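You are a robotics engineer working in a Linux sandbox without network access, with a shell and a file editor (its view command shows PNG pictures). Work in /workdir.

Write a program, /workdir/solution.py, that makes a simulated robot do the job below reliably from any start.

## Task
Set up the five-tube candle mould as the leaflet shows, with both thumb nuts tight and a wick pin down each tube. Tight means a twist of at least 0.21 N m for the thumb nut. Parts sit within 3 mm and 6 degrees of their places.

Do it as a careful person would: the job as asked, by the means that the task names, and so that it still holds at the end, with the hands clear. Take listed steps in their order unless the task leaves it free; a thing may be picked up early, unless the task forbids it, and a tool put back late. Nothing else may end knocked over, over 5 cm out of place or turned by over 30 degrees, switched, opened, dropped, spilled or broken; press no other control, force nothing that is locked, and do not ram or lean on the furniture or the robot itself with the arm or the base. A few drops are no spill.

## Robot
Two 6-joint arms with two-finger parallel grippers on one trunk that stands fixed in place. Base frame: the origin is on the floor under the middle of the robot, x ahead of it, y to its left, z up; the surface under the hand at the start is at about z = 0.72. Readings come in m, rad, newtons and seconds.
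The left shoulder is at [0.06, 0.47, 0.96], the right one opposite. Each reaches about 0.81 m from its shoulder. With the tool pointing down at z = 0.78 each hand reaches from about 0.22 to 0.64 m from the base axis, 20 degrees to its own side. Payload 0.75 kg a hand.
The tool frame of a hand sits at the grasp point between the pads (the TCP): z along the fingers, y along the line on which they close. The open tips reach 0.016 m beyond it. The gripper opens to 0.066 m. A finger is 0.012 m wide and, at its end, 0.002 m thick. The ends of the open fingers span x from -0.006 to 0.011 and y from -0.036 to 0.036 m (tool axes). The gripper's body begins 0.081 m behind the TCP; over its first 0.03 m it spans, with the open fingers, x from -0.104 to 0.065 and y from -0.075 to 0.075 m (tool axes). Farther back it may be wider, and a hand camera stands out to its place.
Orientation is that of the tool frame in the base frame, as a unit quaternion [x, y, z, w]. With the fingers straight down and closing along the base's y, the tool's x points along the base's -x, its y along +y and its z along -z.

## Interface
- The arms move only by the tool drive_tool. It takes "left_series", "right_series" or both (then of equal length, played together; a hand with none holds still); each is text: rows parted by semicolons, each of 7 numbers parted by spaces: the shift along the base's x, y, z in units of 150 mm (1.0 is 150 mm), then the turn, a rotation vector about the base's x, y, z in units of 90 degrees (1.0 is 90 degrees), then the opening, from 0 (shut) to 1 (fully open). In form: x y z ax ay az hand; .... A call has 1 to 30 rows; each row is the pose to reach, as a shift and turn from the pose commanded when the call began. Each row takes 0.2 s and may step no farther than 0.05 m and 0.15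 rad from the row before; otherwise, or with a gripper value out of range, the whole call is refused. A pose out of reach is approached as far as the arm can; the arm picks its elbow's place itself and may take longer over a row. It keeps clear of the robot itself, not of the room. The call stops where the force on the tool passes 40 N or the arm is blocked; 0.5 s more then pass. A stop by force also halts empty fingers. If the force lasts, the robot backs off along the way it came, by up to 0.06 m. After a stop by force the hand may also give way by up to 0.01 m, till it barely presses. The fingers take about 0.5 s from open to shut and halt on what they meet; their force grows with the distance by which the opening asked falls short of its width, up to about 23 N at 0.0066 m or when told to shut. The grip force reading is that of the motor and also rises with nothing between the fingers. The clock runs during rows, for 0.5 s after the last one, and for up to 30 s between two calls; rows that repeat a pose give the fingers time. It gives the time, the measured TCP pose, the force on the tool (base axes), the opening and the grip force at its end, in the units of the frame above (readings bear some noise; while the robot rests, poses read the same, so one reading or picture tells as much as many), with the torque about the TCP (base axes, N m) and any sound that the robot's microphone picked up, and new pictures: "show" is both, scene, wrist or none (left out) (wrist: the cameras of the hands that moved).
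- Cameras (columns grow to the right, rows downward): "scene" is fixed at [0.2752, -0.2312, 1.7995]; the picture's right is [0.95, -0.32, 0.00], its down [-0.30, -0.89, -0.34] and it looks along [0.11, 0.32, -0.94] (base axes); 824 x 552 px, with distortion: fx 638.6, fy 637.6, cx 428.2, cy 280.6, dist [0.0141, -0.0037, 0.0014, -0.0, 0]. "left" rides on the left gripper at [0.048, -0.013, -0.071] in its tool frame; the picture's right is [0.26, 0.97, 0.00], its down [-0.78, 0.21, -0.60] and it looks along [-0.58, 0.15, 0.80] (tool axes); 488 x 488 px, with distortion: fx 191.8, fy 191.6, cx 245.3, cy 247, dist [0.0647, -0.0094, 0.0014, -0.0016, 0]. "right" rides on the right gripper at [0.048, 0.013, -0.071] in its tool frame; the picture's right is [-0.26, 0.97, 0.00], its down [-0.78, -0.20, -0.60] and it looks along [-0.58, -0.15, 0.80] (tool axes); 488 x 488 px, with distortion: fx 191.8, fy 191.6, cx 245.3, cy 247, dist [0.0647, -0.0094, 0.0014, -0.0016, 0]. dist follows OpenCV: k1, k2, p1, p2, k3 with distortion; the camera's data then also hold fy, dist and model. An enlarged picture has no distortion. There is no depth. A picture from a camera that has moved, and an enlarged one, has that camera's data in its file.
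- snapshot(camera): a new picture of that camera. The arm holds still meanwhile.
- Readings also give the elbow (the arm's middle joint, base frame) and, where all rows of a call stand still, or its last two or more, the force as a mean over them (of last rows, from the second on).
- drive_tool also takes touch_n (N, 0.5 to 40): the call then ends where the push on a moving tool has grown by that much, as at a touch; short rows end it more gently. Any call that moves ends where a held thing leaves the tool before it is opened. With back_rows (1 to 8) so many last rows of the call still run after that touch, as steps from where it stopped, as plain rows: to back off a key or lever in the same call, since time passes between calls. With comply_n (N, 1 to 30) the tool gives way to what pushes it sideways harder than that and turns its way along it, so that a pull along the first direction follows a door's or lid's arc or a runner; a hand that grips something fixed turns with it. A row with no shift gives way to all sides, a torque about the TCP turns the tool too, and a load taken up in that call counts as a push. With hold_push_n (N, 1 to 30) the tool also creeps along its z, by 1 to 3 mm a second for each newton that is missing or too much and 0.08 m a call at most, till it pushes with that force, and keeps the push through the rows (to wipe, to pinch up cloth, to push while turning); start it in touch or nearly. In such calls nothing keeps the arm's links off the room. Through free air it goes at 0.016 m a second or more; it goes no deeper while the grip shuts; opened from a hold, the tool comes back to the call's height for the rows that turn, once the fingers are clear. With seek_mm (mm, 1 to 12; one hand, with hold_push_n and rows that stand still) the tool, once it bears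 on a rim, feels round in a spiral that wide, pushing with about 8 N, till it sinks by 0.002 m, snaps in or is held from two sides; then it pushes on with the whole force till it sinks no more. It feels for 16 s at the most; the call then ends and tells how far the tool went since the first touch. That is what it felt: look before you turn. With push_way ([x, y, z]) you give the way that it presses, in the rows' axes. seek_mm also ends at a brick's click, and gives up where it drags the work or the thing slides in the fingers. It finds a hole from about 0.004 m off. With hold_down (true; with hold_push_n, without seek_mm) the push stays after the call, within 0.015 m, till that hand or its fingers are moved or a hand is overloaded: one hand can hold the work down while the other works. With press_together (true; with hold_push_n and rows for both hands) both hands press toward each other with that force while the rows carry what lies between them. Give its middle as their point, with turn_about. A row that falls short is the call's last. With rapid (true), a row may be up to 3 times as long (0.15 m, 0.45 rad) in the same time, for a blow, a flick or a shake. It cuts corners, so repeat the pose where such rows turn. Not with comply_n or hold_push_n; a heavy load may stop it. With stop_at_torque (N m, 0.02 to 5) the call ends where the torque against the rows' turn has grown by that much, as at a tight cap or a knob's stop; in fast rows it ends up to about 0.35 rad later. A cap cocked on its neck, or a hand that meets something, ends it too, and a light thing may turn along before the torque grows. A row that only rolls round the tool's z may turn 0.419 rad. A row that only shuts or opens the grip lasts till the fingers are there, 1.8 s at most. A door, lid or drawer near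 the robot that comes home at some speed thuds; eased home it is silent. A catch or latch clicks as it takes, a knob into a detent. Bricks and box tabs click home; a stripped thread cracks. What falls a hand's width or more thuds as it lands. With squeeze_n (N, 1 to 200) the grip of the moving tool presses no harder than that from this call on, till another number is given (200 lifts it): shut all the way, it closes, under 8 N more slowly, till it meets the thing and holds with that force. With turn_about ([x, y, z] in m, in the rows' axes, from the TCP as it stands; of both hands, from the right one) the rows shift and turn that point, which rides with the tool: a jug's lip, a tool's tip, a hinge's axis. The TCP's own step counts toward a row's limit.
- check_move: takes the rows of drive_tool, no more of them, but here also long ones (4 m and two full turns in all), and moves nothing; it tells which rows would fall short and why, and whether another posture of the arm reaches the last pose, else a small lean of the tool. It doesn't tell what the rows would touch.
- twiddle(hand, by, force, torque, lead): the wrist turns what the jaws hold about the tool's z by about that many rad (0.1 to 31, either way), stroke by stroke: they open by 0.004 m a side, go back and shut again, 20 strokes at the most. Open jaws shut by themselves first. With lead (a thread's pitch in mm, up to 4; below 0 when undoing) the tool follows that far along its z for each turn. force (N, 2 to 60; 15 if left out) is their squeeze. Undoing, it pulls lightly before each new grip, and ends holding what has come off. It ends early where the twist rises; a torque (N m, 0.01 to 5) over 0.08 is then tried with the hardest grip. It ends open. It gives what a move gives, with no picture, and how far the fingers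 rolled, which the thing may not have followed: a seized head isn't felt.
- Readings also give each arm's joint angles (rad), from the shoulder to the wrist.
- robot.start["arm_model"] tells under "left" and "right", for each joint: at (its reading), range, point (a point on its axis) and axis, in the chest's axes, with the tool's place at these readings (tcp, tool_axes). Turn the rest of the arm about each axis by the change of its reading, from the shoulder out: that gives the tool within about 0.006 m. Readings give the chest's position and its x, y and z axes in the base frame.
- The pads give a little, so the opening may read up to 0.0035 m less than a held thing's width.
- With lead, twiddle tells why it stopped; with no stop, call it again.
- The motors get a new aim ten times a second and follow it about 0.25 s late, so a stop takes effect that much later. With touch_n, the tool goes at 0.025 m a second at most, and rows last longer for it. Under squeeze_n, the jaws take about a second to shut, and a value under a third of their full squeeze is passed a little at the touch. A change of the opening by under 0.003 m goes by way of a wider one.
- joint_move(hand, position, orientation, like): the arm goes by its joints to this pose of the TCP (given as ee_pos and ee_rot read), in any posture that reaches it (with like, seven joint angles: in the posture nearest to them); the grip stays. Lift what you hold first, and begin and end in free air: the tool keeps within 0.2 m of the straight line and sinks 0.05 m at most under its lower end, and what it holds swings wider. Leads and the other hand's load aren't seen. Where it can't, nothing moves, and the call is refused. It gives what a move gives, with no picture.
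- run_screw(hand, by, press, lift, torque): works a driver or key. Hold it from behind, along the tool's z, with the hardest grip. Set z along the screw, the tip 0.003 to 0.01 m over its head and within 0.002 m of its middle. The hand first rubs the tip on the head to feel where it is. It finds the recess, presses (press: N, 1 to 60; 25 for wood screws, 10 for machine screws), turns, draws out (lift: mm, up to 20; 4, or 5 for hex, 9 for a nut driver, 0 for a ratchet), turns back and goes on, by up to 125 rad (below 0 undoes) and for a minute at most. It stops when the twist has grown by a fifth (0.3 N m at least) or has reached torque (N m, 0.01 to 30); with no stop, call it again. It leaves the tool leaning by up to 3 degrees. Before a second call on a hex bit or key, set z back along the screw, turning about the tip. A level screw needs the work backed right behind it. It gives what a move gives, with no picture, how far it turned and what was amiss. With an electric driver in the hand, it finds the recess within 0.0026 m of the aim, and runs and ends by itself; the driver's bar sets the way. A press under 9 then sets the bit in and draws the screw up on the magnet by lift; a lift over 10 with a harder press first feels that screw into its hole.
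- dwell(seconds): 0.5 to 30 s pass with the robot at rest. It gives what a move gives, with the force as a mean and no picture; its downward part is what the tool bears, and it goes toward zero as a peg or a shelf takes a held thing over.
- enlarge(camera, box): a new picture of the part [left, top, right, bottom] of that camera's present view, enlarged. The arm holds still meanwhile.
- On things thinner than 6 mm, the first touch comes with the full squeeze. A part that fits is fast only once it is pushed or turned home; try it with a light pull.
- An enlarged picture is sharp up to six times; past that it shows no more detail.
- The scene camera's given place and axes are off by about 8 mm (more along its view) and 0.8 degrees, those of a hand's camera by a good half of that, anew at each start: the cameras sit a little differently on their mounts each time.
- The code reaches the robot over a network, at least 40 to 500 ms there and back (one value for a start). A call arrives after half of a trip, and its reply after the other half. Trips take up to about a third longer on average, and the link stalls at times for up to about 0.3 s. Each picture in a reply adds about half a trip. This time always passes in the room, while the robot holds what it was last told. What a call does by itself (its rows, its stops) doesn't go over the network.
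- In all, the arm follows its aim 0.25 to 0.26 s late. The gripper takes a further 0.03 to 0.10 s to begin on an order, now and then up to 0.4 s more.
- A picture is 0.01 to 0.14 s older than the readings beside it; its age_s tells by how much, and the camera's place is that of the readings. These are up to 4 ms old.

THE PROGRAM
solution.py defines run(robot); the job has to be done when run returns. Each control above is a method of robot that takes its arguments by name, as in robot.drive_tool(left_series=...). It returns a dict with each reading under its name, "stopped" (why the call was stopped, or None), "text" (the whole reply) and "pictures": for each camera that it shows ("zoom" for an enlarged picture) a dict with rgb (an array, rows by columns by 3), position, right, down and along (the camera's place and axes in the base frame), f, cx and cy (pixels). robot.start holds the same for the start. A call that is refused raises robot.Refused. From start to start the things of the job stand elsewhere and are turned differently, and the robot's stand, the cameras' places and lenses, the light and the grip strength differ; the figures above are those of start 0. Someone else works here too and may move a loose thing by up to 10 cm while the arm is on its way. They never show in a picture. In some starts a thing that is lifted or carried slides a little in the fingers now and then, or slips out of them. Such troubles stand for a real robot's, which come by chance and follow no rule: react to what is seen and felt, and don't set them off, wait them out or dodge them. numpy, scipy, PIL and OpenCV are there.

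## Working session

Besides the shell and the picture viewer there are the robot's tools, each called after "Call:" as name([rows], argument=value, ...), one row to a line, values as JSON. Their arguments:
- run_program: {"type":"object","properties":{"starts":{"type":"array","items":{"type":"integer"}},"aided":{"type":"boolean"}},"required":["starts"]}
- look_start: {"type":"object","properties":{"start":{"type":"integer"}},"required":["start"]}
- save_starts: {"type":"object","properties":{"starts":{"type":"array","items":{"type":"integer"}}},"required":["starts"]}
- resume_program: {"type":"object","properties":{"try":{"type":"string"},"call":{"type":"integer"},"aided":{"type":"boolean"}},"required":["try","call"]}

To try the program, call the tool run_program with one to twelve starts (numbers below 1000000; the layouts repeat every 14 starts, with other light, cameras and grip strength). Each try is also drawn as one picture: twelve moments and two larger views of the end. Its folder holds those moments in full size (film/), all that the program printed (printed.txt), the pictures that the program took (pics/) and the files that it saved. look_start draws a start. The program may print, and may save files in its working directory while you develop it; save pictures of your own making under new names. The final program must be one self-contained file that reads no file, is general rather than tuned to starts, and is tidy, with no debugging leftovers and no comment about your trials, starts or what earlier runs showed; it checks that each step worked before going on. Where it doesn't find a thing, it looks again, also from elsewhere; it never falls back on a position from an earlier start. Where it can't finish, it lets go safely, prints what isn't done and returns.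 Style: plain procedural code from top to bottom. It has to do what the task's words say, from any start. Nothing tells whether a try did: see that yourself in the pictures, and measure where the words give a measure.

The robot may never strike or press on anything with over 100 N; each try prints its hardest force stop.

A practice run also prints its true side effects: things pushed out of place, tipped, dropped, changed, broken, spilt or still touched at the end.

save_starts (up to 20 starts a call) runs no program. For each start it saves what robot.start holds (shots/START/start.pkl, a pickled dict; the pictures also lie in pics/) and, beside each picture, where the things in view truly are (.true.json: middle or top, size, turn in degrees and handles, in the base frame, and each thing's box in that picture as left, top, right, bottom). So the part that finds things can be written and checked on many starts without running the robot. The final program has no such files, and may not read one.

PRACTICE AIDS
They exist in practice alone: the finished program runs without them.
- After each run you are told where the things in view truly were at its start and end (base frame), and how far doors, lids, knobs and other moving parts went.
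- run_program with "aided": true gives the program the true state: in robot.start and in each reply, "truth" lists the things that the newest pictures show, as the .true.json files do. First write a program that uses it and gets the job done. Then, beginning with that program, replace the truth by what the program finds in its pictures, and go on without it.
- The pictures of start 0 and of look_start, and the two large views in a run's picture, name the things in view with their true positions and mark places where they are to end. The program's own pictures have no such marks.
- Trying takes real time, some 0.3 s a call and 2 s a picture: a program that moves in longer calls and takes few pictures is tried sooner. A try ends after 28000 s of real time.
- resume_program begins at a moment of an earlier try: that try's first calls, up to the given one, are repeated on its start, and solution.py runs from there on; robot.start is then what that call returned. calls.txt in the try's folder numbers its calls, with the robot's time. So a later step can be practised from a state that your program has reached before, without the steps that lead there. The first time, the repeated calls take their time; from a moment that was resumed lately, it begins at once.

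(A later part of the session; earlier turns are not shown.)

```bash
cd /workdir && cat src/60_calibrate.py src/70_plan.py
```

```text
# ---------------------------------------------------------------- calibrating on the mould base
# The unknowns are the base's place and turn, and for each arm six joint offsets and the camera's seat.

ARM_SPREAD = np.r_[np.array([1.2, 0.5, 0.8, 3, 0.8, 3]) * DEG, 5, 5, 5, np.full(3, 0.35 * DEG)]


def calibration_views(hand, base, n):
    """Joint angles, well above the table, from which the hand's camera sees the base in the most varied ways."""
    q = np.random.default_rng(0).uniform(JOINT_LOW + 0.1, JOINT_HIGH - 0.1, (150000, 6))
    tool = forward(hand, q)
    seen = (inv(tool @ ARM[hand]["mount"]) @ base @ [0, 0, 30, 1])[:, :3]
    height = lowest(tool, FULL_GAP)
    usable = ((height > CLEAR_HEIGHT + 25) & (height < 300) & (tool[:, 0, 3] > 210) & (tool[:, 0, 3] < 580)
              & (np.abs(tool[:, 1, 3]) < 480) & (tool[:, 2, 2] < -0.72)
              & (np.abs(seen[:, 0]) < 0.4 * seen[:, 2]) & (np.abs(seen[:, 1] + 0.35 * seen[:, 2]) < 0.22 * seen[:, 2]))
    chosen = np.flatnonzero(usable)[:400]
    gains = []
    for i in chosen:
        J = adjoint(inv(base) @ tool[i]) @ np.c_[jacobian(hand, q[i]), np.eye(6)] * ARM_SPREAD
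        J = np.c_[J, np.eye(6)[:, [0, 1, 2, 5]] * [10, 10, 10, 0.02]] * np.array([1, 1, 1, 150, 150, 150])[:, None]
        gains.append(J.T @ J * (800 / norm(seen[i])) ** 2)
    known, views = np.eye(16), []
    for _ in range(min(n, len(gains))):
        best = np.linalg.slogdet(known + gains)[1].argmax()
        known = known + gains[best]
        gains[best] = gains[best] * 0
        views.append(q[chosen[best]])
    return sorted(views, key=lambda view: view[5])


def solve_calibration(sightings, base):
    """Set the arms' calibration from sightings of the base and the fingertips, and give the base's pose."""
    scale = np.r_[15, 15, 8, 2 * DEG, ARM_SPREAD, ARM_SPREAD]
    terms = []
    for hand, what, pic, found in sightings:
        in_camera = inv(pic["pose"]) @ found["pose"]
        cov = inv(found["info"] + 1e-6 * np.eye(6)) + spread(0.25, 0.25, 0.25, 0.06, 0.06, 0.06, inv(in_camera))
        terms.append((hand, what, pic["read"], in_camera, inv(np.linalg.cholesky(cov))))

    def adopt(x):
        x = x * scale
        for hand, part in zip(HANDS, (x[4:16], x[16:])):
            ARM[hand].update(offset=part[:6], remount=to_pose(part[6:]))
        return base @ shift(*x[:3]) @ turn("z", x[3])

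    def misfit(x):
        pose, rows = adopt(x), [x]
        for hand, what, read, in_camera, weight in terms:
            arm = ARM[hand]
            camera = inv(pose) @ hand_camera(hand, read) if what == "base" else arm["mount"] @ arm["remount"]
            miss = weight @ to_vector(camera @ in_camera)
            rows.append(miss / (1 + miss @ miss / 40) ** 0.25)
        return np.concatenate(rows)

    return adopt(least_squares(misfit, np.zeros(len(scale)), method="lm", ftol=1e-4).x)


def calibrate():
    """Find the base, then learn from views of it where the hands and the three cameras truly are."""
    pic = overview()
    guesses = candidates(pic, "base", np.eye(4), 16, [], 4)
    fits = [fit([pic], SHAPES["base"], T, spread(5, 5, 12, 1, 1, 1.5)) for T in guesses]
    if not fits or max(f["score"] for f in fits) < 0.45:
        raise Trouble("the mould base is not in sight")
    first = base = guesses[np.argmax([f["score"] for f in fits])]
    sightings = []
    for hand in HANDS:
        ARM[hand]["gap"], good = 50.0, 0
        for q in calibration_views(hand, base, 7):
            travel(hand, forward(hand, q))
            pic = look_at(hand, points_of("base", base), 40 if good < 2 else 20)
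            doubt = spread(10, 10, 10, 3, 3, 3, inv(base) @ pic["pose"]) * (1 if good < 2 else 0.4)
            found = fit([pic], SHAPES["base"], base, doubt, draws=60)
            if found["score"] > 0.42:
                sightings.append((hand, "base", pic, found))
                good += 1
            if sum(s[:2] == (hand, "tips") for s in sightings) < 3:
                tips = fingertips(finger_gap(hand))
                pic = dict(look_at(hand, apply(tool_pose(hand), tips["edges"][:, :3]), 5), screens=[])
                found = fit([pic], tips, pic["tool"], spread(5, 5, 5, 0.4, 0.4, 0.4), draws=40)
                if found["score"] > 0.55:
                    sightings.append((hand, "tips", pic, found))
            base = solve_calibration(sightings, first)
        park(hand)
        if good < 4:
            raise Trouble("the %s hand's camera can't make out the mould base" % hand)
    WORLD["table"] = base[2, 3]
    pic = look_at("scene", points_of("base", base), 40)
    found = fit([pic], SHAPES["base"], base, spread(12, 12, 12, 1, 1, 1), draws=60)
    WORLD["scene"] = base @ inv(found["pose"]) @ WORLD["scene"]
    THINGS.append({"kind": "base", "pose": base, "slot": 0, "seat": np.eye(4)})


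# ---------------------------------------------------------------- planning how to take and set a part
# For each part: where along the base it goes and at what height, how far it slides into its seat,
# its width between the fingers, and the height on it at which the pads take it.

PARTS = {
    "seal": {"slots": SOCKETS, "seat": 10, "depth": 7, "width": 26, "hold": 15.5},
    "tube": {"slots": SOCKETS, "seat": 28, "depth": 12, "width": 24, "hold": 62},
    "trough": {"slots": (0,), "seat": 102.6, "depth": 45.5, "width": 48, "hold": 11},
    "bar": {"slots": (0,), "seat": 112.6, "depth": 35.5, "width": 18, "hold": 17},
    "nut": {"slots": POSTS, "seat": 134.6, "depth": 13.5, "width": 27.5, "hold": 9.5},
    "pin": {"slots": SOCKETS, "seat": 29.6, "depth": 105, "width": 13, "hold": 114},
}
THREAD, PITCH, TIGHT = 8.5, 1.25, 0.21
PAD = np.array([3.0, 0.0, 10.0])
TAKE_ROOM, LEAVE_ROOM = 14, 7
STAND_EDGE = (192, 846)  # x and z of the front edge of the robot's own stand, with a margin


def slot_pose(kind, slot):
    return base_pose() @ shift(slot, 0, PARTS[kind]["seat"])


def grasps(kind):
    """Tool poses in the part's frame that take it, and how awkward each is."""
    hold = PARTS[kind]["hold"]
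    if COUNT[kind] == 1:
        rolls = range(-32, 33, 8) if kind == "bar" else range(-12, 13, 4)
        ways = [(x, tilt, roll) for x in (-20, 0, 20) for tilt in range(-42, 43, 7) for roll in rolls]
    else:
        ways = [(0, tilt, 0) for tilt in range(-60, 61, 6)]
    x, tilt, roll = np.array(ways, float).T
    height = hold + np.abs(tilt) / 30 + np.abs(roll) / 4 * (kind == "trough")
    poses = shift(x, 0, height) @ turn("x", roll * DEG) @ turn("y", tilt * DEG) @ DOWN @ shift(*-PAD)
    return poses, (x / 10) ** 2 + (tilt / 20) ** 2 + np.abs(roll) / 4


def spins(kind):
    return turn("z", np.arange(0, 360, 180 if COUNT[kind] == 1 else 10) * DEG)


def clearance(hand, tool, gap, things):
    """The gap between the hand or forearm at each tool pose and the things on the table."""
    pieces = hand_pieces(gap)
    solids, corners = [hull(piece) for piece in pieces], np.vstack(pieces)
    points = np.vstack([points_of(t["kind"], t["pose"]) for t in things])
    points = points[np.unique(points // 3, axis=0, return_index=True)[1]]
    points = points[points[:, 2] > WORLD["table"] + 5]
    tall = points[points[:, 2] > WORLD["table"] + 100]
    elbows, wrists, _ = links(hand, inverse(hand, tool))
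    gaps = []
    for T, elbow, wrist in zip(tool, elbows[:, :3, 3], wrists[:, :3, 3]):
        local = apply(inv(T), points)
        local = local[(np.abs(local - [-19, 0, -92]) < [105, 95, 128]).all(1)]
        gap = min((local @ s[:, :3].T + s[:, 3]).max(1).min(initial=20) for s in solids)
        along = np.clip((tall - wrist) @ (elbow - wrist) / norm(elbow - wrist) ** 2, 0, 1)
        forearm = norm(tall - wrist - np.outer(along, elbow - wrist), axis=1).min() - 45
        body = apply(T, corners[corners[:, 2] < -65]) - [0, 0, WORLD["table"]]
        leaflet = (max(660, T[0, 3] + 20) + 0.7 * body[:, 2] - body[:, 0]).min()
        stand = (apply(T, corners)[:, ::2] - STAND_EDGE).max(1).min()
        gaps.append(min(gap, forearm, leaflet, stand, (body[:, 2].min() - 24) / 2))
    return np.array(gaps)


def pose_costs(hand, tool, kind, grasp, room, things, spare=1.0):
    """How bad each tool pose is for reach and clearance; infinite where it leaves less than spare mm."""
    gap = PARTS[kind]["width"] + room
    high = raised(tool, gap, points_of(kind, inv(grasp)))
    q, q_high = inverse(hand, tool), inverse(hand, shift(z=10) @ high)
    reach = np.minimum(joint_room(hand, q), joint_room(hand, q_high))
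    usable = (reach > 0.03 * spare) & (np.abs(q - q_high).max(1) < 1.5) & (lowest(tool, gap) > spare)
    costs = np.full(len(tool), np.inf)
    if usable.any():
        free = clearance(hand, tool[usable], gap, things)
        cramped = np.maximum(9 - free, 0) ** 2 / 6 + 8 * np.maximum(0.25 - reach[usable], 0)
        costs[usable] = np.where(free > spare, cramped + 0.1 * np.abs(q[usable][:, [3, 5]]).sum(1), np.inf)
    return costs


def plan(thing, target, source=None, later=()):
    """The best way for one hand to carry a part to a target pose, also with things that come later in place."""
    kind, best, things = thing["kind"], {"cost": np.inf}, besides(thing) + list(later)
    source = thing["pose"] if source is None else source
    poses, awkward = grasps(kind)
    for i in np.argsort(awkward):
        for hand in HANDS:
            if awkward[i] < best["cost"]:
                take, leave = source @ spins(kind) @ poses[i], target @ spins(kind) @ poses[i]
                if (joint_room(hand, inverse(hand, leave)) > 0).any():
                    taking = pose_costs(hand, take, kind, poses[i], TAKE_ROOM, things)
                    if awkward[i] + taking.min() < best["cost"]:
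                        leaving = pose_costs(hand, shift(z=3) @ leave, kind, poses[i], LEAVE_ROOM, things)
                        cost = awkward[i] + taking.min() + leaving.min()
                        if cost < best["cost"]:
                            best = {"cost": cost, "hand": hand, "take": take[taking.argmin()]}
    return best


def leave_pose(hand, target):
    """The best tool pose that sets the held part at the target, as it now lies in the fingers."""
    thing = ARM[hand]["held"]
    grasp = inv(thing["in_hand"])
    tools = target @ spins(thing["kind"]) @ grasp
    costs = pose_costs(hand, shift(z=3) @ tools, thing["kind"], grasp, LEAVE_ROOM, besides(thing), -1.5)
    if costs.min() == np.inf:
        raise Trouble("the %s hand can't set the %s down there" % (hand, thing["kind"]))
    return tools[costs.argmin()]


def plan_strokes(slot):
    """The hand, its grasp, and the angles from and to which it can best turn a nut on its post."""
    best = (-np.inf,)
    for hand in HANDS:
        for grasp, awkward in zip(*grasps("nut")):
            grasp = shift(z=0.5) @ grasp @ shift(x=PAD[0])
            tools = slot_pose("nut", slot) @ spins("nut") @ grasp
            usable = pose_costs(hand, shift(z=4) @ tools, "nut", grasp, TAKE_ROOM, [t for t in THINGS if t["kind"] != "nut"]) < np.inf
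            q = inverse(hand, tools)
            onward = usable & np.roll(usable, -1) & (np.abs(np.roll(q, -1, 0) - q).max(1) < 0.45)
            for first in np.flatnonzero(onward):
                steps = min(np.roll(onward, -first).argmin(), 28)
                if steps / (1 + awkward / 4) > best[0]:
                    best = (steps / (1 + awkward / 4), hand, grasp, (first + steps) * 10 * DEG, first * 10 * DEG)
    if len(best) == 1:
        raise Trouble("no hand can turn the nut")
    return best[1:]


def nearest_hand(pose):
    return min(HANDS, key=lambda hand: norm(pose[:2, 3] - ARM[hand]["shoulder"][:2]))


def free_spots(thing, hands, n):
    """Poses on bare table, well clear of other things, that the given hands reach most easily."""
    kind, step = thing["kind"], 5.0
    view, points = top_view(WORLD["overview"], WORLD["table"], step)
    inside = (points[..., 0] > 205) & (points[..., 0] < 630) & (np.abs(points[..., 1] - 40) < 460)
    tint = np.diff(np.log(view + 4.0), axis=2)
    bare = inside & (norm(tint - np.median(tint[inside], 0), axis=2) < 0.2) & (view.max(2) > 15)
    low, tall = bare.astype("u1"), np.ones(bare.shape, "u1")
    for other in besides(thing):
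        corners = points_of(other["kind"], other["pose"])
        cells = cv2.convexHull(((corners - points[0, 0])[:, 1::-1] / step).round().astype("i4"))
        cv2.fillConvexPoly(tall if corners[:, 2].max() > WORLD["table"] + 60 else low, cells, 0)
    low, tall = (cv2.distanceTransform(mask, cv2.DIST_L2, 5) * step for mask in (low, tall))
    far = sum(np.maximum(np.abs(norm(points[..., :2] - ARM[hand]["shoulder"][:2], axis=2) - 410) - 110, 0) for hand in hands)
    spots = []
    for yaw in np.arange(0, 180, 15 if COUNT[kind] == 1 else 180) * DEG:
        footprint = np.zeros((61, 61), "u1")
        cells = (points_of(kind, turn("z", yaw))[:, 1::-1] / step + 30).round().astype("i4")
        cv2.fillConvexPoly(footprint, cv2.convexHull(cells), 1)
        to_low, to_tall = cv2.erode(low, footprint), cv2.erode(tall, footprint)
        merit = np.minimum(to_low, 45) + np.minimum(to_tall, 60) + np.minimum(tall, 115) - far / 2
        merit = np.where(np.minimum(to_low, to_tall) >= 20, merit - norm(points - thing["pose"][:3, 3], axis=2) / 50, -1e3)
        for cell in map(tuple, np.argwhere((merit == maximum_filter(merit, 9)) & (merit > -1e3))):
            spots.append((merit[cell], shift(*points[cell]) @ turn("z", yaw)))
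    return [pose for _, pose in sorted(spots, key=lambda spot: -spot[0])[:n]]


def open_slots(kind):
    taken = [t["slot"] for t in of_kind(kind)]
    return sorted((s for s in PARTS[kind]["slots"] if s not in taken), key=lambda s: slot_pose(kind, s)[1, 3])


def plan_halt(thing, target, later=()):
    """The best way to set a part down so that it can be taken from there to the target.

    A pin can't stand on the table, so it halts in another hole of the bar.
    """
    best = {"cost": np.inf}
    if thing["kind"] == "pin":
        halts = [(slot_pose("pin", slot), slot) for slot in open_slots("pin")]
    else:
        halts = [(spot, None) for spot in free_spots(thing, {nearest_hand(thing["pose"]), nearest_hand(target)}, 8)]
    for spot, slot in halts:
        onward = plan(thing, target, spot, later)["cost"]
        if onward < best["cost"]:
            first = plan(thing, spot)
            if first["cost"] + onward < best["cost"]:
                best = dict(first, cost=first["cost"] + onward, spot=spot, slot=slot)
    return best
```

```bash
cd /workdir && cat src/80_handle.py src/90_run.py; cat tools/dev.py build.sh exp/e6.py; cat tools/ed.py tools/lg.sh tools/sm.sh
```

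```text
# ---------------------------------------------------------------- taking and setting parts

def sight(hand, thing, doubt):
    """Fit a thing to a fresh picture of the hand's camera."""
    pic = look_at(hand, points_of(thing["kind"], thing["pose"]), 28)
    return fit([pic], SHAPES[thing["kind"]], thing["pose"], doubt, besides(thing))


def sight_mould(hand, near):
    """Measure where the mould stands, as this hand sees it."""
    form, pose, held = mould_shape(), base_pose(), ARM[hand]["held"]
    if held:
        held["pose"] = tool_pose(hand) @ held["in_hand"]
    points = apply(pose, form["edges"][:, :3])
    pic = look_at(hand, points[norm(points[:, :2] - near[:2, 3], axis=1) < 130], 10)
    found = fit([pic], form, pose, spread(2, 2, 0.7, 0.15, 0.15, 0.6), loose())
    if found["score"] < 0.35:
        raise Trouble("the mould is not where it was")
    set_base(upright(found["pose"] @ inv(pose) @ near) @ inv(upright(near)) @ pose)


def sight_held(hand):
    """Measure how the part lies in the fingers."""
    thing = ARM[hand]["held"]
    check_grip(hand)
    pic = look_at(hand, points_of(thing["kind"], tool_pose(hand) @ thing["in_hand"]), 25)
    doubt = spread(1.5, 0.4, 1.5, 1, 3, 1, inv(thing["in_hand"]) @ shift(*PAD))
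    for widen, draws in ((1, 24), (16, 120)):
        found = fit([pic], SHAPES[thing["kind"]], pic["tool"] @ thing["in_hand"], doubt * widen, draws=draws)
        if found["score"] > 0.36:
            thing.update(pose=found["pose"], in_hand=inv(pic["tool"]) @ found["pose"])
            return
    raise Trouble("the %s can't be made out in the fingers" % thing["kind"])


def check_grip(hand):
    thing = ARM[hand]["held"]
    if finger_gap(hand) < PARTS[thing["kind"]]["width"] - 6:
        ARM[hand]["held"] = None
        THINGS[:] = besides(thing)
        raise Trouble("the %s is not in the fingers" % thing["kind"])


def take(hand, thing, tool):
    """Pick a part up, looking for it again on the way down."""
    kind, arm = thing["kind"], ARM[hand]
    grasp, hold = inv(thing["pose"]) @ tool, apply(inv(thing["pose"]) @ tool, PAD)
    park(HANDS[hand == "left"])
    arm["gap"] = PARTS[kind]["width"] + TAKE_ROOM
    travel(hand, tool)
    for above, across in ((50, 4), (22, 1.5)):
        go(hand, shift(z=above + (kind == "tube") * 10) @ tool)
        found = sight(hand, thing, rest_doubt(kind, thing["pose"], across, 1))
        if found["score"] < 0.36:
            raise Trouble("the %s is not where it was" % kind)
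        moved = apply(found["pose"], hold) - apply(tool, PAD)
        thing["pose"] = found["pose"]
        tool = found["pose"] @ grasp if COUNT[kind] == 1 else shift(*moved) @ tool
    line_up(hand, tool, [PAD], 0, 1.0)
    in_hand = inv(tool_pose(hand)) @ thing["pose"]
    grip(hand, 0)
    thing.update(slot=None, in_hand=shift(y=-apply(in_hand, hold)[1]) @ in_hand)
    arm["held"] = thing
    check_grip(hand)
    for above in (15, 35, 55) if kind == "pin" else (25,):
        go(hand, shift(z=above) @ tool, 8)
    sight_held(hand)


def tool_for(hand, target, planned):
    """The tool pose nearest to the planned one that holds the part upright at the target."""
    thing = ARM[hand]["held"]
    yaw = yaw_of(inv(target) @ planned @ thing["in_hand"])
    if COUNT[thing["kind"]] == 1:
        yaw = np.pi * round(yaw / np.pi)
    return target @ turn("z", yaw) @ inv(thing["in_hand"])


def let_go(hand):
    """Take the push off, open the fingers a little and draw them up."""
    thing, arm = ARM[hand]["held"], ARM[hand]
    tool = tool_pose(hand)
    thing["pose"] = tool @ thing["in_hand"]
    go(hand, shift(z=2) @ tool)
    grip(hand, PARTS[thing["kind"]]["width"] + LEAVE_ROOM)
    arm["held"] = None
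    go(hand, shift(z=35) @ tool, 8)


def set_down(hand, spot):
    """Stand the held part on the table."""
    travel(hand, leave_pose(hand, spot))
    sight_held(hand)
    goal = tool_for(hand, spot, tool_pose(hand))
    go(hand, shift(z=12) @ goal)
    lower(hand, goal, [PAD])
    let_go(hand)


def lead_points(thing):
    """The points of the held part that enter first, in the tool's frame."""
    return apply(thing["in_hand"], [(x, 0, 0) for x in (POSTS if COUNT[thing["kind"]] == 1 else [0])])


def sight_seat(hand, slot, planned):
    """Measure the mould from just over the seat; a long part hides it, so then look past that from the side."""
    kind = ARM[hand]["held"]["kind"]
    entry = shift(z=PARTS[kind]["depth"])
    over = shift(z=22) @ entry @ tool_for(hand, slot_pose(kind, slot), planned)
    if COUNT[kind] == 1:
        eye = (inv(base_pose()) @ over @ ARM[hand]["mount"])[1, 3]
        go(hand, shift(*-np.sign(eye) * max(110 - 2.5 * abs(eye), 0) * base_pose()[:2, 1]) @ over, 20)
    else:
        go(hand, over, 20)
    sight_mould(hand, entry @ slot_pose(kind, slot))
    if COUNT[kind] == 1:
        go(hand, over, 20)


def aim_for(kind, slot):
    """Where a part has to go, given how those sit that guide it."""
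    target = slot_pose(kind, slot)
    for guide in of_kind({"tube": "seal", "pin": "bar"}.get(kind)):
        if guide["slot"] == (slot if kind == "tube" else 0):
            target[:2, 3] += (guide["pose"] - slot_pose(guide["kind"], guide["slot"]))[:2, 3]
    return target


def check_seat(hand, thing, slot):
    """Look at a part that was let go; it counts as set in only where it sits true."""
    kind = thing["kind"]
    found = sight(hand, thing, spread(1, 1, 1.5, 0.7, 0.7, 8 if kind == "nut" else 0.5))
    if found["score"] < 0.5:
        found = max(found, sight(hand, thing, spread(2, 2, 3, 7, 7, 7)), key=lambda f: f["score"])
    thing["pose"] = found["pose"]
    off = inv(slot_pose(kind, slot)) @ found["pose"]
    hold = apply(off, [0, 0, PARTS[kind]["hold"]]) - [0, 0, PARTS[kind]["hold"]]
    if found["score"] < 0.36 or norm(hold[:2]) > 3 or abs(hold[2]) > 2.5 or lean_of(off) > 4 * DEG:
        raise Trouble("the %s does not sit in its place" % kind)
    thing.update(slot=slot, seat=shift(z=-hold[2]) @ inv(base_pose()) @ found["pose"])


def set_in(hand, slot):
    """Put the held part into its seat in the mould, and see that it sits there."""
    thing = ARM[hand]["held"]
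    kind, depth = thing["kind"], PARTS[thing["kind"]]["depth"]
    planned = leave_pose(hand, slot_pose(kind, slot))
    travel(hand, planned)
    sight_held(hand)
    for _ in range(3):
        sight_seat(hand, slot, planned)
        sight_held(hand)
        goal = tool_for(hand, aim_for(kind, slot), planned)
        line_up(hand, goal, lead_points(thing), depth + 2.5, 0.7 if COUNT[kind] == 1 else 0.5)
        if lower(hand, shift(z=8 * (kind == "nut")) @ goal, lead_points(thing), (10, depth - 4)) < 2.2 or kind == "nut":
            break
        go(hand, shift(z=depth + 14) @ goal, 8)
    else:
        raise Trouble("the %s does not go in" % kind)
    if kind == "nut":
        screw_down(hand, goal)
    let_go(hand)
    check_seat(hand, thing, slot)


def swing(hand, grasp, angle, rise, pace, **options):
    """Turn the hand about the axis of the nut that it has, or would have, in this grasp."""
    take_bearings(hand)
    way = eased(abs(angle) / pace)
    tools = tool_pose(hand) @ inv(grasp) @ turn("z", way * angle) @ shift(z=way * rise) @ grasp
    return drive(hand, inverse(hand, tools), **options)


def screw_down(thing, slot):
    """Run a nut that stands on its post down the thread, stroke by stroke, and pull it tight."""
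    hand, grasp, start, end = plan_strokes(slot)
    park(HANDS[hand == "left"])
    ARM[hand]["gap"] = PARTS["nut"]["width"] + TAKE_ROOM
    height = THREAD
    travel(hand, slot_pose("nut", slot) @ turn("z", start) @ grasp)
    for _ in range(int(1.6 * THREAD / PITCH * 2 * np.pi / (start - end))):
        go(hand, shift(z=height + 14) @ slot_pose("nut", slot) @ turn("z", start) @ grasp, 8)
        sight_mould(hand, slot_pose("nut", slot))
        thing["pose"] = shift(z=height) @ slot_pose("nut", slot)
        found = sight(hand, thing, spread(0.5, 0.5, 2, 0.7, 0.7, 10))
        if found["score"] < 0.36:
            raise Trouble("the nut is not on its post")
        height = (found["pose"] - slot_pose("nut", slot))[2, 3]
        line_up(hand, shift(z=height) @ slot_pose("nut", slot) @ turn("z", start) @ grasp, [PAD], 0.5, 0.7)
        width = grip(hand, 0)
        go(hand, shift(z=-1.5) @ tool_pose(hand))
        advance = PITCH * (start - end) / (2 * np.pi)
        stopped = swing(hand, grasp, end - start, -advance, 0.11 if height > advance + 1 else 0.04, stop_at_torque=0.27)
        twist = WORLD["readings"][hand + "_moment"][2]
        log("NUT height %.2f width %.1f twist" % (height, width), twist, "base", base_pose()[:2, 3], yaw_of(base_pose()) / DEG)
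        if stopped and height < advance + 1.2:
            after_tight(hand, grasp)
        grip(hand, PARTS["nut"]["width"] + TAKE_ROOM)
        if stopped and height < advance + 1.2:
            go(hand, shift(z=25) @ tool_pose(hand), 8)
            sight_mould(hand, slot_pose("nut", slot))
            thing["pose"] = slot_pose("nut", slot)
            return check_seat(hand, thing, slot)
        height -= advance
        thing["pose"] = shift(z=height) @ slot_pose("nut", slot)
        swing(hand, grasp, (start - yaw_of(inv(base_pose()) @ tool_pose(hand) @ inv(grasp)) + 0.5) % (2 * np.pi) - 0.5, 14, 0.13)
    raise Trouble("the nut does not get tight")


# ---------------------------------------------------------------- the job

def on_mould(thing):
    return (np.abs(points_of(thing["kind"], inv(base_pose()) @ thing["pose"])[:, :2]) < [140, 35]).all(1).any()


def move_to_halt(thing, way):
    take(way["hand"], thing, way["take"])
    if way["slot"] is None:
        set_down(way["hand"], way["spot"])
    else:
        set_in(way["hand"], way["slot"])
        thing["slot"] = None


def fit_one(kind):
    """Bring one more part of this kind into the mould, or at least nearer to it."""
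    things = sorted(loose(kind), key=lambda t: -t["pose"][1, 3])
    things = [t for t in things if on_mould(t)] or things
    if not things:
        raise Trouble("no %s is in sight" % kind)
    slots = open_slots(kind)[::-1]
    pairs = [(t, slots[0]) for t in things] if kind == "pin" else zip(things, slots)
    for way, thing, slot in sorted(((plan(t, slot_pose(kind, s)), t, s) for t, s in pairs), key=lambda p: p[0]["cost"]):
        if way["cost"] > 10:
            halt = plan_halt(thing, slot_pose(kind, slot))
            if halt["cost"] + 3 < way["cost"]:
                return move_to_halt(thing, halt)
        if way["cost"] < np.inf:
            take(way["hand"], thing, way["take"])
            return set_in(way["hand"], slot)
    raise Trouble("no hand can bring the %s to its place" % kind)


def lay_ready():
    """Move the trough and the bar clear while the hands can still get at them past the tubes."""
    later = [{"kind": "tube", "pose": slot_pose("tube", slot)} for slot in SOCKETS]
    for thing in loose("trough") + loose("bar"):
        target = slot_pose(thing["kind"], 0)
        cost = plan(thing, target, later=later)["cost"]
        if cost > 10:
            halt = plan_halt(thing, target, later)
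            if halt["cost"] < cost:
                move_to_halt(thing, halt)
        later.append({"kind": thing["kind"], "pose": target})


def run(robot):
    set_up(robot)
    calibrate()
    survey()
    troubles = 0
    for kind in PARTS:
        while open_slots(kind):
            try:
                if kind == "tube" and len(open_slots(kind)) == 5:
                    lay_ready()
                fit_one(kind)
            except Trouble as trouble:
                print("Trouble:", trouble)
                troubles += 1
                if troubles > 4 or any(ARM[hand]["held"] for hand in HANDS) or "sit" in str(trouble):
                    return
                survey()
    for hand in HANDS:
        park(hand)


# ================================================================ DEV ONLY
import time, pickle, traceback, os
np.set_printoptions(precision=2, suppress=True, linewidth=220)
cv2.setNumThreads(1)
DEV = dict(n=0, calls=0, log=None, last=None, depth=0)
_print = print
def log(*a):
    DEV['log'].write('%4d %6.1f ' % (DEV['calls'], WORLD.get('readings', {}).get('t', 0)) + '  ' * DEV['depth'] + ' '.join(str(x) for x in a) + '\n'); DEV['log'].flush()
def print(*a):
    log('PRINT', *a); _print(*(str(x)[:100] for x in a))
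def v6(T): return to_vector(T) * [1, 1, 1, 57.3, 57.3, 57.3]
def brief(x):
    if isinstance(x, dict) and 'kind' in x: return '%s@%s' % (x['kind'], x['pose'][:3, 3].round(0))
    if isinstance(x, np.ndarray) and x.shape == (4, 4): return '%s/%.0f' % (x[:3, 3].round(1), min(lean_of(x), np.pi - lean_of(x)) / DEG)
    if isinstance(x, dict): return '{%s}' % ' '.join('%s=%s' % (k, brief(v)) for k, v in x.items() if k in ('cost', 'hand', 'spot', 'score'))
    if isinstance(x, float): return '%.2f' % x
    if isinstance(x, (list, tuple, np.ndarray)) and len(x) > 6: return '[%d]' % len(x)
    if isinstance(x, (list, tuple)): return '(%s)' % ' '.join(map(brief, x))
    return str(x)
def traced(name):
    f = globals().get(name)
    if f is None: return
    def g(*a, **k):
        log('>' + name, *map(brief, a)); DEV['depth'] += 1
        try: r = f(*a, **k)
        finally: DEV['depth'] -= 1
        if r is not None: log('<' + name, brief(r))
        return r
    globals()[name] = g
_call = call
def call(control, **k):
    r = _call(control, **k); DEV['calls'] += 1
    if control in ('drive_tool', 'twiddle', 'dwell'):
        h = k.get('hand') or ('left' if 'left_series' in k else 'right' if 'right_series' in k else DEV.get('h', 'left')); DEV['h'] = h
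        A, T = aimed_pose(h), tool_pose(h)
        snd = [l for l in r['text'].replace('. ', '\n').split('\n') if any(w in l.lower() for w in ('sound', 'click', 'thud', 'crack', 'heard'))]
        log('  .', control[:2], h[0], T[:3, 3].round(1), 'e', (T - A)[:3, 3].round(1), v6(T @ inv(A))[3:].round(1), 'F', np.array(r[h + '_contact_force']).round(0), 'Mz', r[h + '_moment'][2], 'g %.1f' % finger_gap(h), r['stopped'] or '', *snd)
    return r
_fit = fit
def fit(pics, form, prior, cov, others=(), draws=24):
    r = _fit(pics, form, prior, cov, others, draws); pic = pics[0]
    if pic['rgb'].shape[1] < 900:
        DEV['n'] += 1; z = 1.5
        im = cv2.resize(pic['rgb'][..., ::-1], None, fx=z, fy=z, interpolation=cv2.INTER_CUBIC)
        for u in project(pic, apply(r['pose'], visible_edges(pic, form, r['pose'], others)[:, :3])):
            cv2.circle(im, tuple(int(v) for v in np.round(((u + .5) * z - .5) * 16)), 12, (0, 255, 255), -1, cv2.LINE_AA, 4)
        cv2.putText(im, '%d %.2f' % (DEV['n'], r['score']), (4, 26), 0, .9, (255, 0, 255), 2)
        cv2.imwrite('f%03d.jpg' % DEV['n'], im, [1, 85])
        pickle.dump(dict(pic={k: v for k, v in pic.items() if k != 'smooth'}, form=form, prior=prior, cov=cov, others=list(others), draws=draws, result=r), DEV['fits'])
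        log('  fit f%03d score %.2f n %d d' % (DEV['n'], r['score'], r['count']), v6(inv(prior) @ r['pose']).round(1))
    return r
for _n in 'calibrate survey take set_in set_down sight_seat line_up lower let_go sight_held sight_mould plan_halt screw_down lay_ready park check_seat recover stroke'.split(): traced(_n)
_fit_one = fit_one
def fit_one(*a):
    pickle.dump(dict(ARM=ARM, THINGS=THINGS, WORLD={k: v for k, v in WORLD.items() if k not in ('robot', 'readings', 'overview')}), open('state%04d.pkl' % DEV['calls'], 'wb'))
    log('STEP', *a)
    return _fit_one(*a)
_run = run
def run(robot):
    DEV.update(log=open('log.txt', 'w'), fits=open('fits.pkl', 'wb'), n=0, calls=0, depth=0); t0 = time.time()
    try: globals().get('main', _run)(robot)
    except Exception: log(traceback.format_exc()); _print(traceback.format_exc()[-400:])
    for h in HANDS: log('CAL', h, ARM[h]['offset'] / DEG, v6(ARM[h]['remount']))
    for t in THINGS: log('THING', t['kind'], t['slot'], v6(t['pose']).round(1), v6(t['seat']).round(1) if t['slot'] is not None else '')
    _print('real %.0f cpu %.0f sim %.0f' % (time.time() - t0, time.process_time(), WORLD['readings']['t'])); DEV['fits'].close()
def restore(robot, run, n):
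    st = pickle.load(open('/workdir/runs/%s/state%04d.pkl' % (run, n), 'rb'))
    ARM.update(st['ARM']); THINGS[:] = st['THINGS']; WORLD.update(st['WORLD']); WORLD.update(robot=robot, readings=dict(robot.start))
    if 'lenses' not in st: st['lenses'] = {c: robot.snapshot(camera=c)['pictures'][c] for c in ('scene', 'left', 'right')}; DEV['calls'] += 3
    robot.start['pictures'] = st['lenses']
    for h in HANDS: take_bearings(h)
def load_fit(run, n):
    f = open('/workdir/runs/%s/fits.pkl' % run, 'rb')
    for i in range(n): d = pickle.load(f)
    return d
#!/bin/bash
cd /workdir
if [ "$1" = dev ]; then shift; cat src/*.py tools/dev.py "$@" > solution.py; else cat src/*.py > solution.py; fi
python3 -m py_compile solution.py && wc -l solution.py

def after_tight(hand,grasp):
    for i in range(16):
        swing(hand,grasp,-0.03,0,0.01); log('ROLL %.3f'%joints(hand)[5], WORLD['readings'][hand+'_moment'],finger_gap(hand),[(t['name'][:5],t['yaw']) for t in call('snapshot',camera=hand)['truth'] if t['name'] in('mould base','thumb nut')])
def main(robot):
    restore(robot,'013_start7',505); hand='right'; slot=-120
    d=load_fit('013_start7',117); thing=min(loose('nut'),key=lambda t:-norm(t['pose'][:2,3]-[654,-294]))
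    thing['in_hand']=inv(d['pic']['tool'])@d['result']['pose']; ARM[hand].update(held=thing,gap=0,parked=False,slack=np.array([0,1,1,0,-1,0.]))
    set_base(upright(load_fit('013_start7',116)['result']['pose']))
    let_go(hand)
    screw_down(thing,slot)
    for i in range(2): fit_one('pin')
def sub(f,a,b):
    f='/workdir/src/'+f; s=open(f).read(); assert a in s,(f,a); open(f,'w').write(s.replace(a,b))
def block(f,start,end,new):
    f='/workdir/src/'+f; s=open(f).read(); a=s.index(start); b=s.index(end,a+1) if end else len(s); open(f,'w').write(s[:a]+new+s[b:])
#!/bin/bash
# lg.sh run [from to]: log without moves, or with moves for a range of calls
f=/workdir/runs/$1/log.txt
if [ -n "$2" ]; then awk -v a=$2 -v b=$3 '$1>=a && $1<=b' $f | sed 's/  */ /g' | cut -c1-170; else grep -v '  \. \|>park\|>sight\|>line_up\|>lower\|>let_go' $f | sed 's/  */ /g' | cut -c1-130; fi
#!/bin/bash
for d in /workdir/runs/$1*; do echo -n "== $(basename $d): "; grep "STEP\|<lower\|PRINT\|>set_down" $d/log.txt | awk '{if($3=="STEP")printf "| %s %s:",$1,$4; else if($3=="<lower") printf " %.1f",$4; else if($3=="PRINT") printf " !"; else printf " (down)"}'; echo; done
```

```bash
cd /workdir && tools/lg.sh 015_start7 95 128; tools/lg.sh 015_start7 157 200; ls runs/015_start7 runs; df -h . | tail -1
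```

```text
 95 1096.6 . dr r [ 397.2 -189.1 878.1] e [-0. 0. 1.5] [-0. -0. -0.1] F [ 1. -2. 4.] Mz 0.08 g 25.8 
 96 1103.3 . dr r [ 396.4 -188.5 877.1] e [-0.8 0.6 0. ] [-0.2 0.1 97.2] F [3. 1. 6.] Mz 0.14 g 25.0 
 97 1107.4 . dr r [ 397. -188.5 877. ] e [-0.2 0.6 -0.1] [-0.1 -0.1 0.1] F [5. 2. 5.] Mz 0.15 g 25.0 
 97 1107.4 NUT height 2.61 width 25.8 twist 0.15 base [337.3 -84.49] 119.61599655081567
 98 1108.7 . dr r [ 396.7 -188.3 876.8] e [-0.5 0.8 -0.3] [-0.1 -0. 0.1] F [-0. -0. 2.] Mz 0.08 g 42.1 
 99 1115.5 . dr r [ 394.6 -186.1 887.7] e [-2. 2.2 -3.1] [ 0.6 -0. -63.8] F [-1. -1. -3.] Mz -0.1 g 42.1 
 100 1118.2 . dr r [ 393.9 -186.6 889.5] e [-2.8 1.6 -1.3] [ 0.2 0.3 -0.2] F [ 2. 2. -4.] Mz -0.06 g 42.1 
 101 1119.1 . dr r [ 397.7 -189.9 890.7] e [ 1.1 -1.1 -0.2] [-0. -0.2 -0.1] F [ 3. 3. -3.] Mz -0.11 g 42.1 
 101 1119.1 >sight_mould right [ 396.6 -188.8 855.3]/0
 102 1119.1 fit f015 score 0.58 n 192 d [ 0.1 -0.5 0.1 -0.1 -0.1 0. ]
 103 1119.1 fit f016 score 0.58 n 105 d [-0.1 -0.2 0.1 0. -0.2 6.2]
 103 1119.1 >line_up right [ 396.9 -188.7 877. ]/0 ([ 3. 0. 10.]) 0.50 0.70
 104 1121.1 . dr r [ 397.4 -189.9 887.8] e [ 0.6 -1.2 0.3] [-0.2 0.1 0. ] F [-3. -3. 2.] Mz 0.0 g 42.1 
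 105 1122.8 . dr r [ 399. -188.3 880.1] e [2. 0.5 1.3] [-0.1 -0.3 0.2] F [0. 0. 3.] Mz -0.03 g 42.1 
 106 1123.7 . dr r [ 396.3 -188.1 878.3] e [-1. 0.5 -1.8] [ 0.2 0.1 -0.1] F [2. 0. 1.] Mz -0.03 g 42.1 
 107 1125.1 . dr r [ 395.9 -188.4 878.2] e [-1.4 0.2 -1.9] [0.2 0.2 0.1] F [-1. -2. 3.] Mz -0.08 g 26.2 
 108 1126.0 . dr r [ 395.9 -188.4 878.2] e [ 0. -0. 1.5] [-0. 0. -0.] F [-3. -4. 4.] Mz -0.11 g 26.2 
 109 1135.2 . dr r [ 396.9 -187.7 878.2] e [1.1 0.7 1. ] [ -1.2 0.4 -146.8] F [3. 1. 6.] Mz 0.12 g 26.1 
 110 1141.9 . dr r [ 397. -188.8 877.8] e [ 1.1 -0.4 0.5] [ 1.1 -0.4 144.8] F [ 1. -1. 5.] Mz 0.15 g 25.2 
 111 1148.7 . dr r [ 397.1 -189.1 877.6] e [ 1.2 -0.7 0.3] [ 0.6 -0.4 76.7] F [-0. -2. 4.] Mz 0.13 g 25.2 
 112 1155.5 . dr r [ 396.9 -189.2 877.2] e [ 1. -0.8 -0. ] [ 0.2 -0.3 8.7] F [3. 2. 6.] Mz 0.24 g 25.2 
 113 1157.2 . dr r [ 396.8 -189.1 877.2] e [ 1. -0.7 -0. ] [ 0.1 -0.3 0.2] F [2. 1. 6.] Mz 0.3 g 25.2 
 113 1157.2 NUT height 1.74 width 26.2 twist 0.3 base [337.52 -84.36] 119.64112852569416
 114 1158.3 . dr r [ 396.3 -189. 876.9] e [ 0.5 -0.7 -0.3] [ 0.1 -0.2 -0.2] F [ 1. -0. 2.] Mz 0.15 g 42.0 
 115 1165.1 . dr r [ 396. -187.5 887. ] e [-0.4 1.6 -3.9] [ 0. 0.3 -63.6] F [ 2. 2. -4.] Mz -0.09 g 42.0 
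 116 1167.8 . dr r [ 394.4 -187.9 890.2] e [-2.1 1.1 -0.8] [ 0.3 0.3 -0. ] F [-1. 0. -3.] Mz -0.12 g 42.0 
 117 1168.7 . dr r [ 397.3 -189.6 890.8] e [ 0.5 -0.9 0.8] [ 0. 0. -0.1] F [-7. -6. 0.] Mz 0.05 g 42.0 
 117 1168.7 >sight_mould right [ 396.9 -188.7 855.2]/0
 118 1168.7 fit f017 score 0.59 n 192 d [ 0.2 -0.3 -0.1 -0.1 -0. 0. ]
 119 1168.7 fit f018 score 0.59 n 105 d [-0.1 -0.2 0.3 -0. -0.2 6.9]
 119 1168.7 >line_up right [ 396.9 -188.5 876.1]/0 ([ 3. 0. 10.]) 0.50 0.70
 120 1170.6 . dr r [ 398.3 -188.8 887.7] e [ 1.4 -0.3 1.1] [ 0.3 -0.4 -0.1] F [2. 0. 3.] Mz -0.11 g 42.0 
 121 1172.4 . dr r [ 397. -188.3 878.3] e [-0.1 0.4 0.2] [ 0. -0.2 0.2] F [ 1. -0. 4.] Mz 0.12 g 42.0 
 122 1173.3 . dr r [ 396.6 -188.4 875.8] e [-0.4 -0.1 -1.2] [-0.1 0.1 0. ] F [-1. -1. 2.] Mz 0.07 g 42.0 
 123 1174.6 . dr r [ 396.1 -188.6 875. ] e [-0.9 -0.4 -2. ] [-0.2 0.3 -0. ] F [-1. -2. 4.] Mz 0.07 g 26.1 
 124 1175.5 . dr r [ 396.1 -188.6 875. ] e [0. 0. 1.5] [-0. 0. -0.] F [-4. -4. 6.] Mz 0.07 g 26.1 
 125 1181.2 . dr r [ 396.5 -188.7 874.6] e [ 0.5 -0.1 0.6] [ 0. 0.1 -104.3] F [-4. -3. -1.] Mz -0.11 g 24.8 stopped in row 13 (right hand): the torque grew by the amount 
 125 1181.2 NUT height 1.04 width 26.1 twist -0.11 base [337.52 -84.24] 119.64876084467664
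 126 1183.1 . dr r [ 396.6 -188.7 874.6] e [0.1 0. 0. ] [-0.1 -0.1 1.4] F [-1. -1. -2.] Mz 0.35 g 24.8 
 127 1183.1 ROLL -1.659 [0.02, 0.11, 0.35] 24.8 [('mould', -60.0), ('thumb', 70.0), ('thumb', 88.0)]
 128 1185.3 . dr r [ 396.7 -189. 874.7] e [ 0.1 -0.3 0. ] [-0.1 -0.1 0.4] F [2. 1. 1.] Mz 0.44 g 25.1 
 157 1216.9 ROLL -1.206 [-0.02, -0.15, 0.51] 26.200000000000003 [('mould', -60.0), ('thumb', 60.0), ('thumb', 88.0)]
 158 1218.3 . dr r [ 397.9 -190.6 874.9] e [-0. 0.8 0.1] [ 0.2 -0. -0.7] F [-1. -2. 1.] Mz 0.13 g 41.3 
 159 1220.2 . dr r [ 398.7 -189.5 902.9] e [0.8 1.1 3.1] [ 0.4 -0.2 -0.2] F [ 1. 2. -5.] Mz -0.06 g 41.3 
 159 1220.2 >sight_mould right [ 396.9 -188.5 855.1]/0
 160 1220.2 fit f019 score 0.62 n 281 d [ 0. 0.4 0.5 0. -0.1 0. ]
 160 1220.2 >check_seat right nut@[ 397. -189. 855.] -120
 161 1220.2 fit f020 score 0.57 n 103 d [-0.2 -0. 0.5 0.2 -0.1 -1.1]
 161 1220.2 STEP pin
 161 1220.2 Traceback (most recent call last):
 161 1220.2 CAL left [ 0.04 0.11 -0.12 1.7 -2.69 0.06] [ 2.05 1.96 -1.83 0.09 -0. -0.01]
 161 1220.2 CAL right [ 0.45 0.43 -0.28 -3.66 0.4 1.67] [-0.57 -7.57 11.17 0.27 -0.31 0.09]
 161 1220.2 THING base 0 [337.2 -84.6 720.8 0. 0. 119.7] [0. 0. 0. 0. 0. 0.]
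 161 1220.2 THING trough 0 [337.8 -84.5 823.4 0.5 -0.1 119.4] [ -0.2 -0.5 102.6 0.2 -0.4 -0.3]
 161 1220.2 THING rack None [580. 207.9 720. 0. -0. -90.5] 
 161 1220.2 THING block None [ 521.2 -277.6 720.8 -0.1 0.1 -97.8] 
 161 1220.2 THING seal 40 [317.5 -50.5 730.8 -0.2 0. -10. ] [ 39.3 0.3 10. -0. 0.2 -129.6]
 161 1220.2 THING seal -40 [ 357.6 -119.9 730.8 -0. 0.3 90. ] [-40.8 -0.2 10. 0.3 0.2 -29.7]
 161 1220.2 THING seal -80 [ 377.7 -153.8 730.8 0.2 -0.1 -81.3] [-80.2 -0.9 10. -0. 0.3 159.1]
 161 1220.2 THING seal 0 [337.8 -85.2 730.8 0.1 0. 139.6] [-0.8 -0.2 10. 0. -0. 19.9]
 161 1220.2 THING seal 80 [298.1 -15.4 730.8 0.1 0.4 39.8] [ 79.5 -0.2 10. 0.4 0.2 -79.9]
 161 1220.2 THING nut -120 [ 396.7 -189. 855.9 0.2 0.1 118.6] [-120.2 -0. 134.6 0.2 -0.1 -1.1]
 161 1220.2 THING nut None [ 654.2 -293.8 720.2 -0. -0. 3.1] 
 161 1220.2 THING tube 80 [298.4 -15.2 748.8 -0.2 -0. -49.8] [ 79.5 -0.6 28. -0.1 0.2 -169.5]
 161 1220.2 THING tube 0 [338.4 -88. 748.8 -1.2 -0.7 -20. ] [ -3.6 0.7 28. -1.5 1. -139.6]
 161 1220.2 THING tube 40 [318.1 -51.9 748.8 -0.6 -0.4 -51. ] [ 37.9 0.5 28. -1. 0.4 -170.6]
 161 1220.2 THING tube -80 [ 377.8 -152.9 748.8 -0.4 -0.9 59. ] [-79.5 -1.4 28. -1. -0.1 -60.7]
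 161 1220.2 THING tube -40 [ 357.3 -120.7 748.8 -0.4 -0.1 -0.3] [ -41.4 0.4 28. -0.4 0.4 -120. ]
 161 1220.2 THING bar 0 [337.9 -84.2 833.4 0.3 -0.1 -60.6] [ 0. -0.8 112.6 -0.1 0.4 179.8]
runs:
002_start0
003_start0
004_start3
004_start6
004_start9
005_start14
005_start15
005_start16
005_start18
005_start19
005_start21
005_start22
005_start24
005_start25
005_start26
005_start27
006_start1
006_start2
006_start24
006_start9
007_start2
007_start24
008_start24
009_start1
009_start13
009_start24
009_start9
010_start13
010_start24
011_start24
011_start4
011_start7
011_start9
012_start9
013_start24
013_start4
013_start7
013_start9
014_start7
015_start7

runs/015_start7:
calls.txt
f001.jpg
f002.jpg
f003.jpg
f004.jpg
f005.jpg
f006.jpg
f007.jpg
f008.jpg
f009.jpg
f010.jpg
f011.jpg
f012.jpg
f013.jpg
f014.jpg
f015.jpg
f016.jpg
f017.jpg
f018.jpg
f019.jpg
f020.jpg
film
film.png
fits.pkl
log.txt
pics
printed.txt
solution.py
state0161.pkl
/dev/vda        252G  3.8G   78G   5% /
```

```bash
cd /workdir && cat tools/off.py tools/t_plan.py tools/mont.py; ls tools v shots; cat shots/0/pics/*scene*.true.json | head -c 3000
```

```text
import os
os.environ['OMP_NUM_THREADS']=os.environ['OPENBLAS_NUM_THREADS']='1'
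import glob,pickle,time,sys,json
exec(compile(''.join(open(f).read() for f in sorted(glob.glob('/workdir/src/*.py'))),'solution.py','exec'))
np.set_printoptions(precision=2,suppress=True,linewidth=200)
def tile(ims,cols):
    ims=list(ims); ims+=[ims[0]*0]*(-len(ims)%cols)
    return np.vstack([np.hstack(ims[i:i+cols]) for i in range(0,len(ims),cols)])
def draw(pic,items,others=(),z=1,col=(0,255,255),im=None):
    if im is None: im=cv2.resize(pic['rgb'][...,::-1],None,fx=z,fy=z,interpolation=cv2.INTER_CUBIC)
    for sh,T in items:
        e=visible_edges(pic,sh,T,others)
        for u in project(pic,apply(T,e[:,:3])): cv2.circle(im,tuple(np.round(((u+.5)*z-.5)*16).astype(int)),12,col,-1,cv2.LINE_AA,4)
    return im
exec(open('tools/off.py').read())
import types
cv2.setNumThreads(1)
M=pickle.load(open('v/mos.pkl','rb')); ST=pickle.load(open('shots/0/start.pkl','rb'))
C=pickle.load(open('v/things.pkl','rb')) if os.path.exists('v/things.pkl') else {}
for s in M:
    set_up(types.SimpleNamespace(start=ST)); pic,tr=M[s]
    if s not in C:
        tb=[t for t in tr if t['name']=='mould base'][0]
        B=fit([pic],SHAPES['base'],candidates(pic,'base',np.eye(4),16,[],1)[0],spread(5,5,12,1,1,1.5))['pose']
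        y=tb['yaw']*DEG; y+=np.pi*round((yaw_of(B)-y)/np.pi); U=shift(tb['centre'][0]*1000,tb['centre'][1]*1000,720)@turn('z',y); pic['pose']=U@inv(B)@pic['pose']
        THINGS.append(dict(kind='base',pose=U,slot=0,seat=np.eye(4))); take_stock(pic); C[s]=list(THINGS); pic.pop('smooth')
        e=[min(norm(t['pose'][:2,3]-np.array(u['centre'][:2])*1000) for t in THINGS) for u in tr]
        print(s,{k:len(of_kind(k)) for k in COUNT if len(of_kind(k))!=COUNT[k]},'max err %.1f'%max(e),'z',np.array([t['pose'][2,3]-720 for t in THINGS]).round(0))
        pickle.dump(C,open('v/things.pkl','wb'))
C=pickle.load(open('v/things.pkl','rb'))
for s in C:
    THINGS[:]=C[s]; print('layout',s%14,end=': '); t0=time.time()
    for kind,P in PARTS.items():
        print(kind,end=' ')
        for slot in sorted(P['slots'],key=lambda x:slot_pose(kind,x)[1,3]):
            th=min(loose(kind),key=lambda t:t['pose'][1,3]); p=plan(th,slot_pose(kind,slot))
            print('%s%.0f/%.0f'%(p['hand'][0],lean_of(p['take']@DOWN)/DEG,p['cost']) if 'hand' in p else 'X',end=' ')
            th.update(pose=slot_pose(kind,slot),slot=slot)
    print('t %.0f'%(time.time()-t0))
import sys,cv2,numpy as np
out,cols,size=sys.argv[1],int(sys.argv[2]),int(sys.argv[3]); ims=[]
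for f in sys.argv[4:]:
    im=cv2.imread(f); k=size/max(im.shape[:2]); im=cv2.resize(im,None,fx=k,fy=k,interpolation=cv2.INTER_AREA)
    cv2.putText(im,f.replace('runs/','').replace('start','')[-28:],(3,im.shape[0]-6),0,.45,(0,255,255),1); ims.append(im)
H=max(i.shape[0] for i in ims); ims=[cv2.copyMakeBorder(i,0,H-i.shape[0],0,size-i.shape[1],0) for i in ims]
ims+=[ims[0]*0]*(-len(ims)%cols)
cv2.imwrite(out,np.vstack([np.hstack(ims[i:i+cols]) for i in range(0,len(ims),cols)]))
shots:
0
1
10
11
12
13
2
3
4
5
6
7
8
9

tools:
dev.py
dims.py
dims2.py
ed.py
g1.py
g2.py
g3.py
g4.py
g5.py
hand0.py
lag.py
lag2.py
lg.sh
mk_mos.py
mont.py
off.py
rect.py
refit.py
sm.sh
t_cal.py
t_plan.py
wind.py

v:
V.pkl
V2.pkl
a.jpg
a.png
b.jpg
c.jpg
lag.pkl
leaf.png
m.jpg
mos.pkl
tau.pkl
things.pkl
tips.pkl
wind.pkl
{"time_s": 0.0, "things": [{"name": "mould base", "centre": [0.51, 0.097, 0.794], "size": [0.28, 0.08, 0.148], "yaw": -89.0, "tilt": 0, "foot_top_z": [0.72, 0.868], "box": [446, 178, 545, 352]}, {"name": "tip seal", "centre": [0.51, 0.387, 0.735], "size": [0.026, 0.026, 0.03], "yaw": 94.0, "tilt": 0, "foot_top_z": [0.72, 0.75], "box": [433, 129, 447, 147]}, {"name": "mould tube", "centre": [0.714, 0.343, 0.76], "size": [0.024, 0.024, 0.08], "yaw": -38.0, "tilt": 0, "foot_top_z": [0.72, 0.8], "box": [540, 101, 560, 136]}, {"name": "wick pin", "centre": [0.524, -0.13, 0.785], "size": [0.013, 0.013, 0.123], "yaw": -73.0, "tilt": 1, "foot_top_z": [0.724, 0.847], "box": [552, 374, 567, 387]}, {"name": "tip seal", "centre": [0.25, 0.338, 0.735], "size": [0.026, 0.026, 0.03], "yaw": 48.0, "tilt": 0, "foot_top_z": [0.72, 0.75], "box": [309, 191, 325, 208]}, {"name": "mould tube", "centre": [0.699, 0.148, 0.76], "size": [0.024, 0.024, 0.08], "yaw": 11.0, "tilt": 0, "foot_top_z": [0.72, 0.8],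 "box": [572, 193, 596, 224]}, {"name": "wick pin", "centre": [0.539, -0.178, 0.785], "size": [0.013, 0.013, 0.123], "yaw": -73.0, "tilt": 1, "foot_top_z": [0.724, 0.847], "box": [572, 401, 588, 413]}, {"name": "mould tube", "centre": [0.383, 0.104, 0.76], "size": [0.024, 0.024, 0.08], "yaw": 86.0, "tilt": 0, "foot_top_z": [0.72, 0.8], "box": [417, 271, 432, 299]}, {"name": "wick pin", "centre": [0.554, -0.226, 0.785], "size": [0.013, 0.013, 0.123], "yaw": -73.0, "tilt": 1, "foot_top_z": [0.724, 0.847], "box": [593, 429, 611, 439]}, {"name": "tip seal", "centre": [0.696, 0.512, 0.735], "size": [0.026, 0.026, 0.03], "yaw": 121.0, "tilt": 0, "foot_top_z": [0.72, 0.75], "box": [501, 51, 514, 70]}, {"name": "mould tube", "centre": [0.421, 0.162, 0.76], "size": [0.024, 0.024, 0.08], "yaw": -114.0, "tilt": 0, "foot_top_z": [0.72, 0.8], "box": [427, 234, 442, 263]}, {"name": "wick pin", "centre": [0.579, -0.139, 0.785], "size": [0.013, 0.013, 0.123], "yaw": -73.0, "tilt": 1, "foot_top_z": [0.724, 0.847], "box": [586, 368, 603, 381]}, {"name": "tip seal", "centre": [0.315, 0.288, 0.735], "size": [0.026, 0.026, 0.03], "yaw": -57.0, "tilt": 0, "foot_top_z": [0.72, 0.75], "box": [350, 204, 365, 222]}, {"name": "mould tube", "centre": [0.392, 0.255, 0.76], "size": [0.024, 0.024, 0.08], "yaw": 150.0, "tilt": 0, "foot_top_z": [0.72, 0.8], "box": [394, 193, 410, 224]}, {"name": "wick pin", "centre": [0.594, -0.187, 0.785], "size": [0.013, 0.013, 0.123], "yaw": -73.0, "tilt": 1, "foot_top_z": [0.724, 0.847], "box": [607, 395, 625, 406]}, {"name": "pouring trough", "centre": [0.604, 0.096, 0.731], "size": [0.27, 0.048, 0.022], "yaw": -88.0, "tilt": 0, "foot_top_z": [0.72, 0.742], "box": [501, 191, 586, 330]}]}
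```

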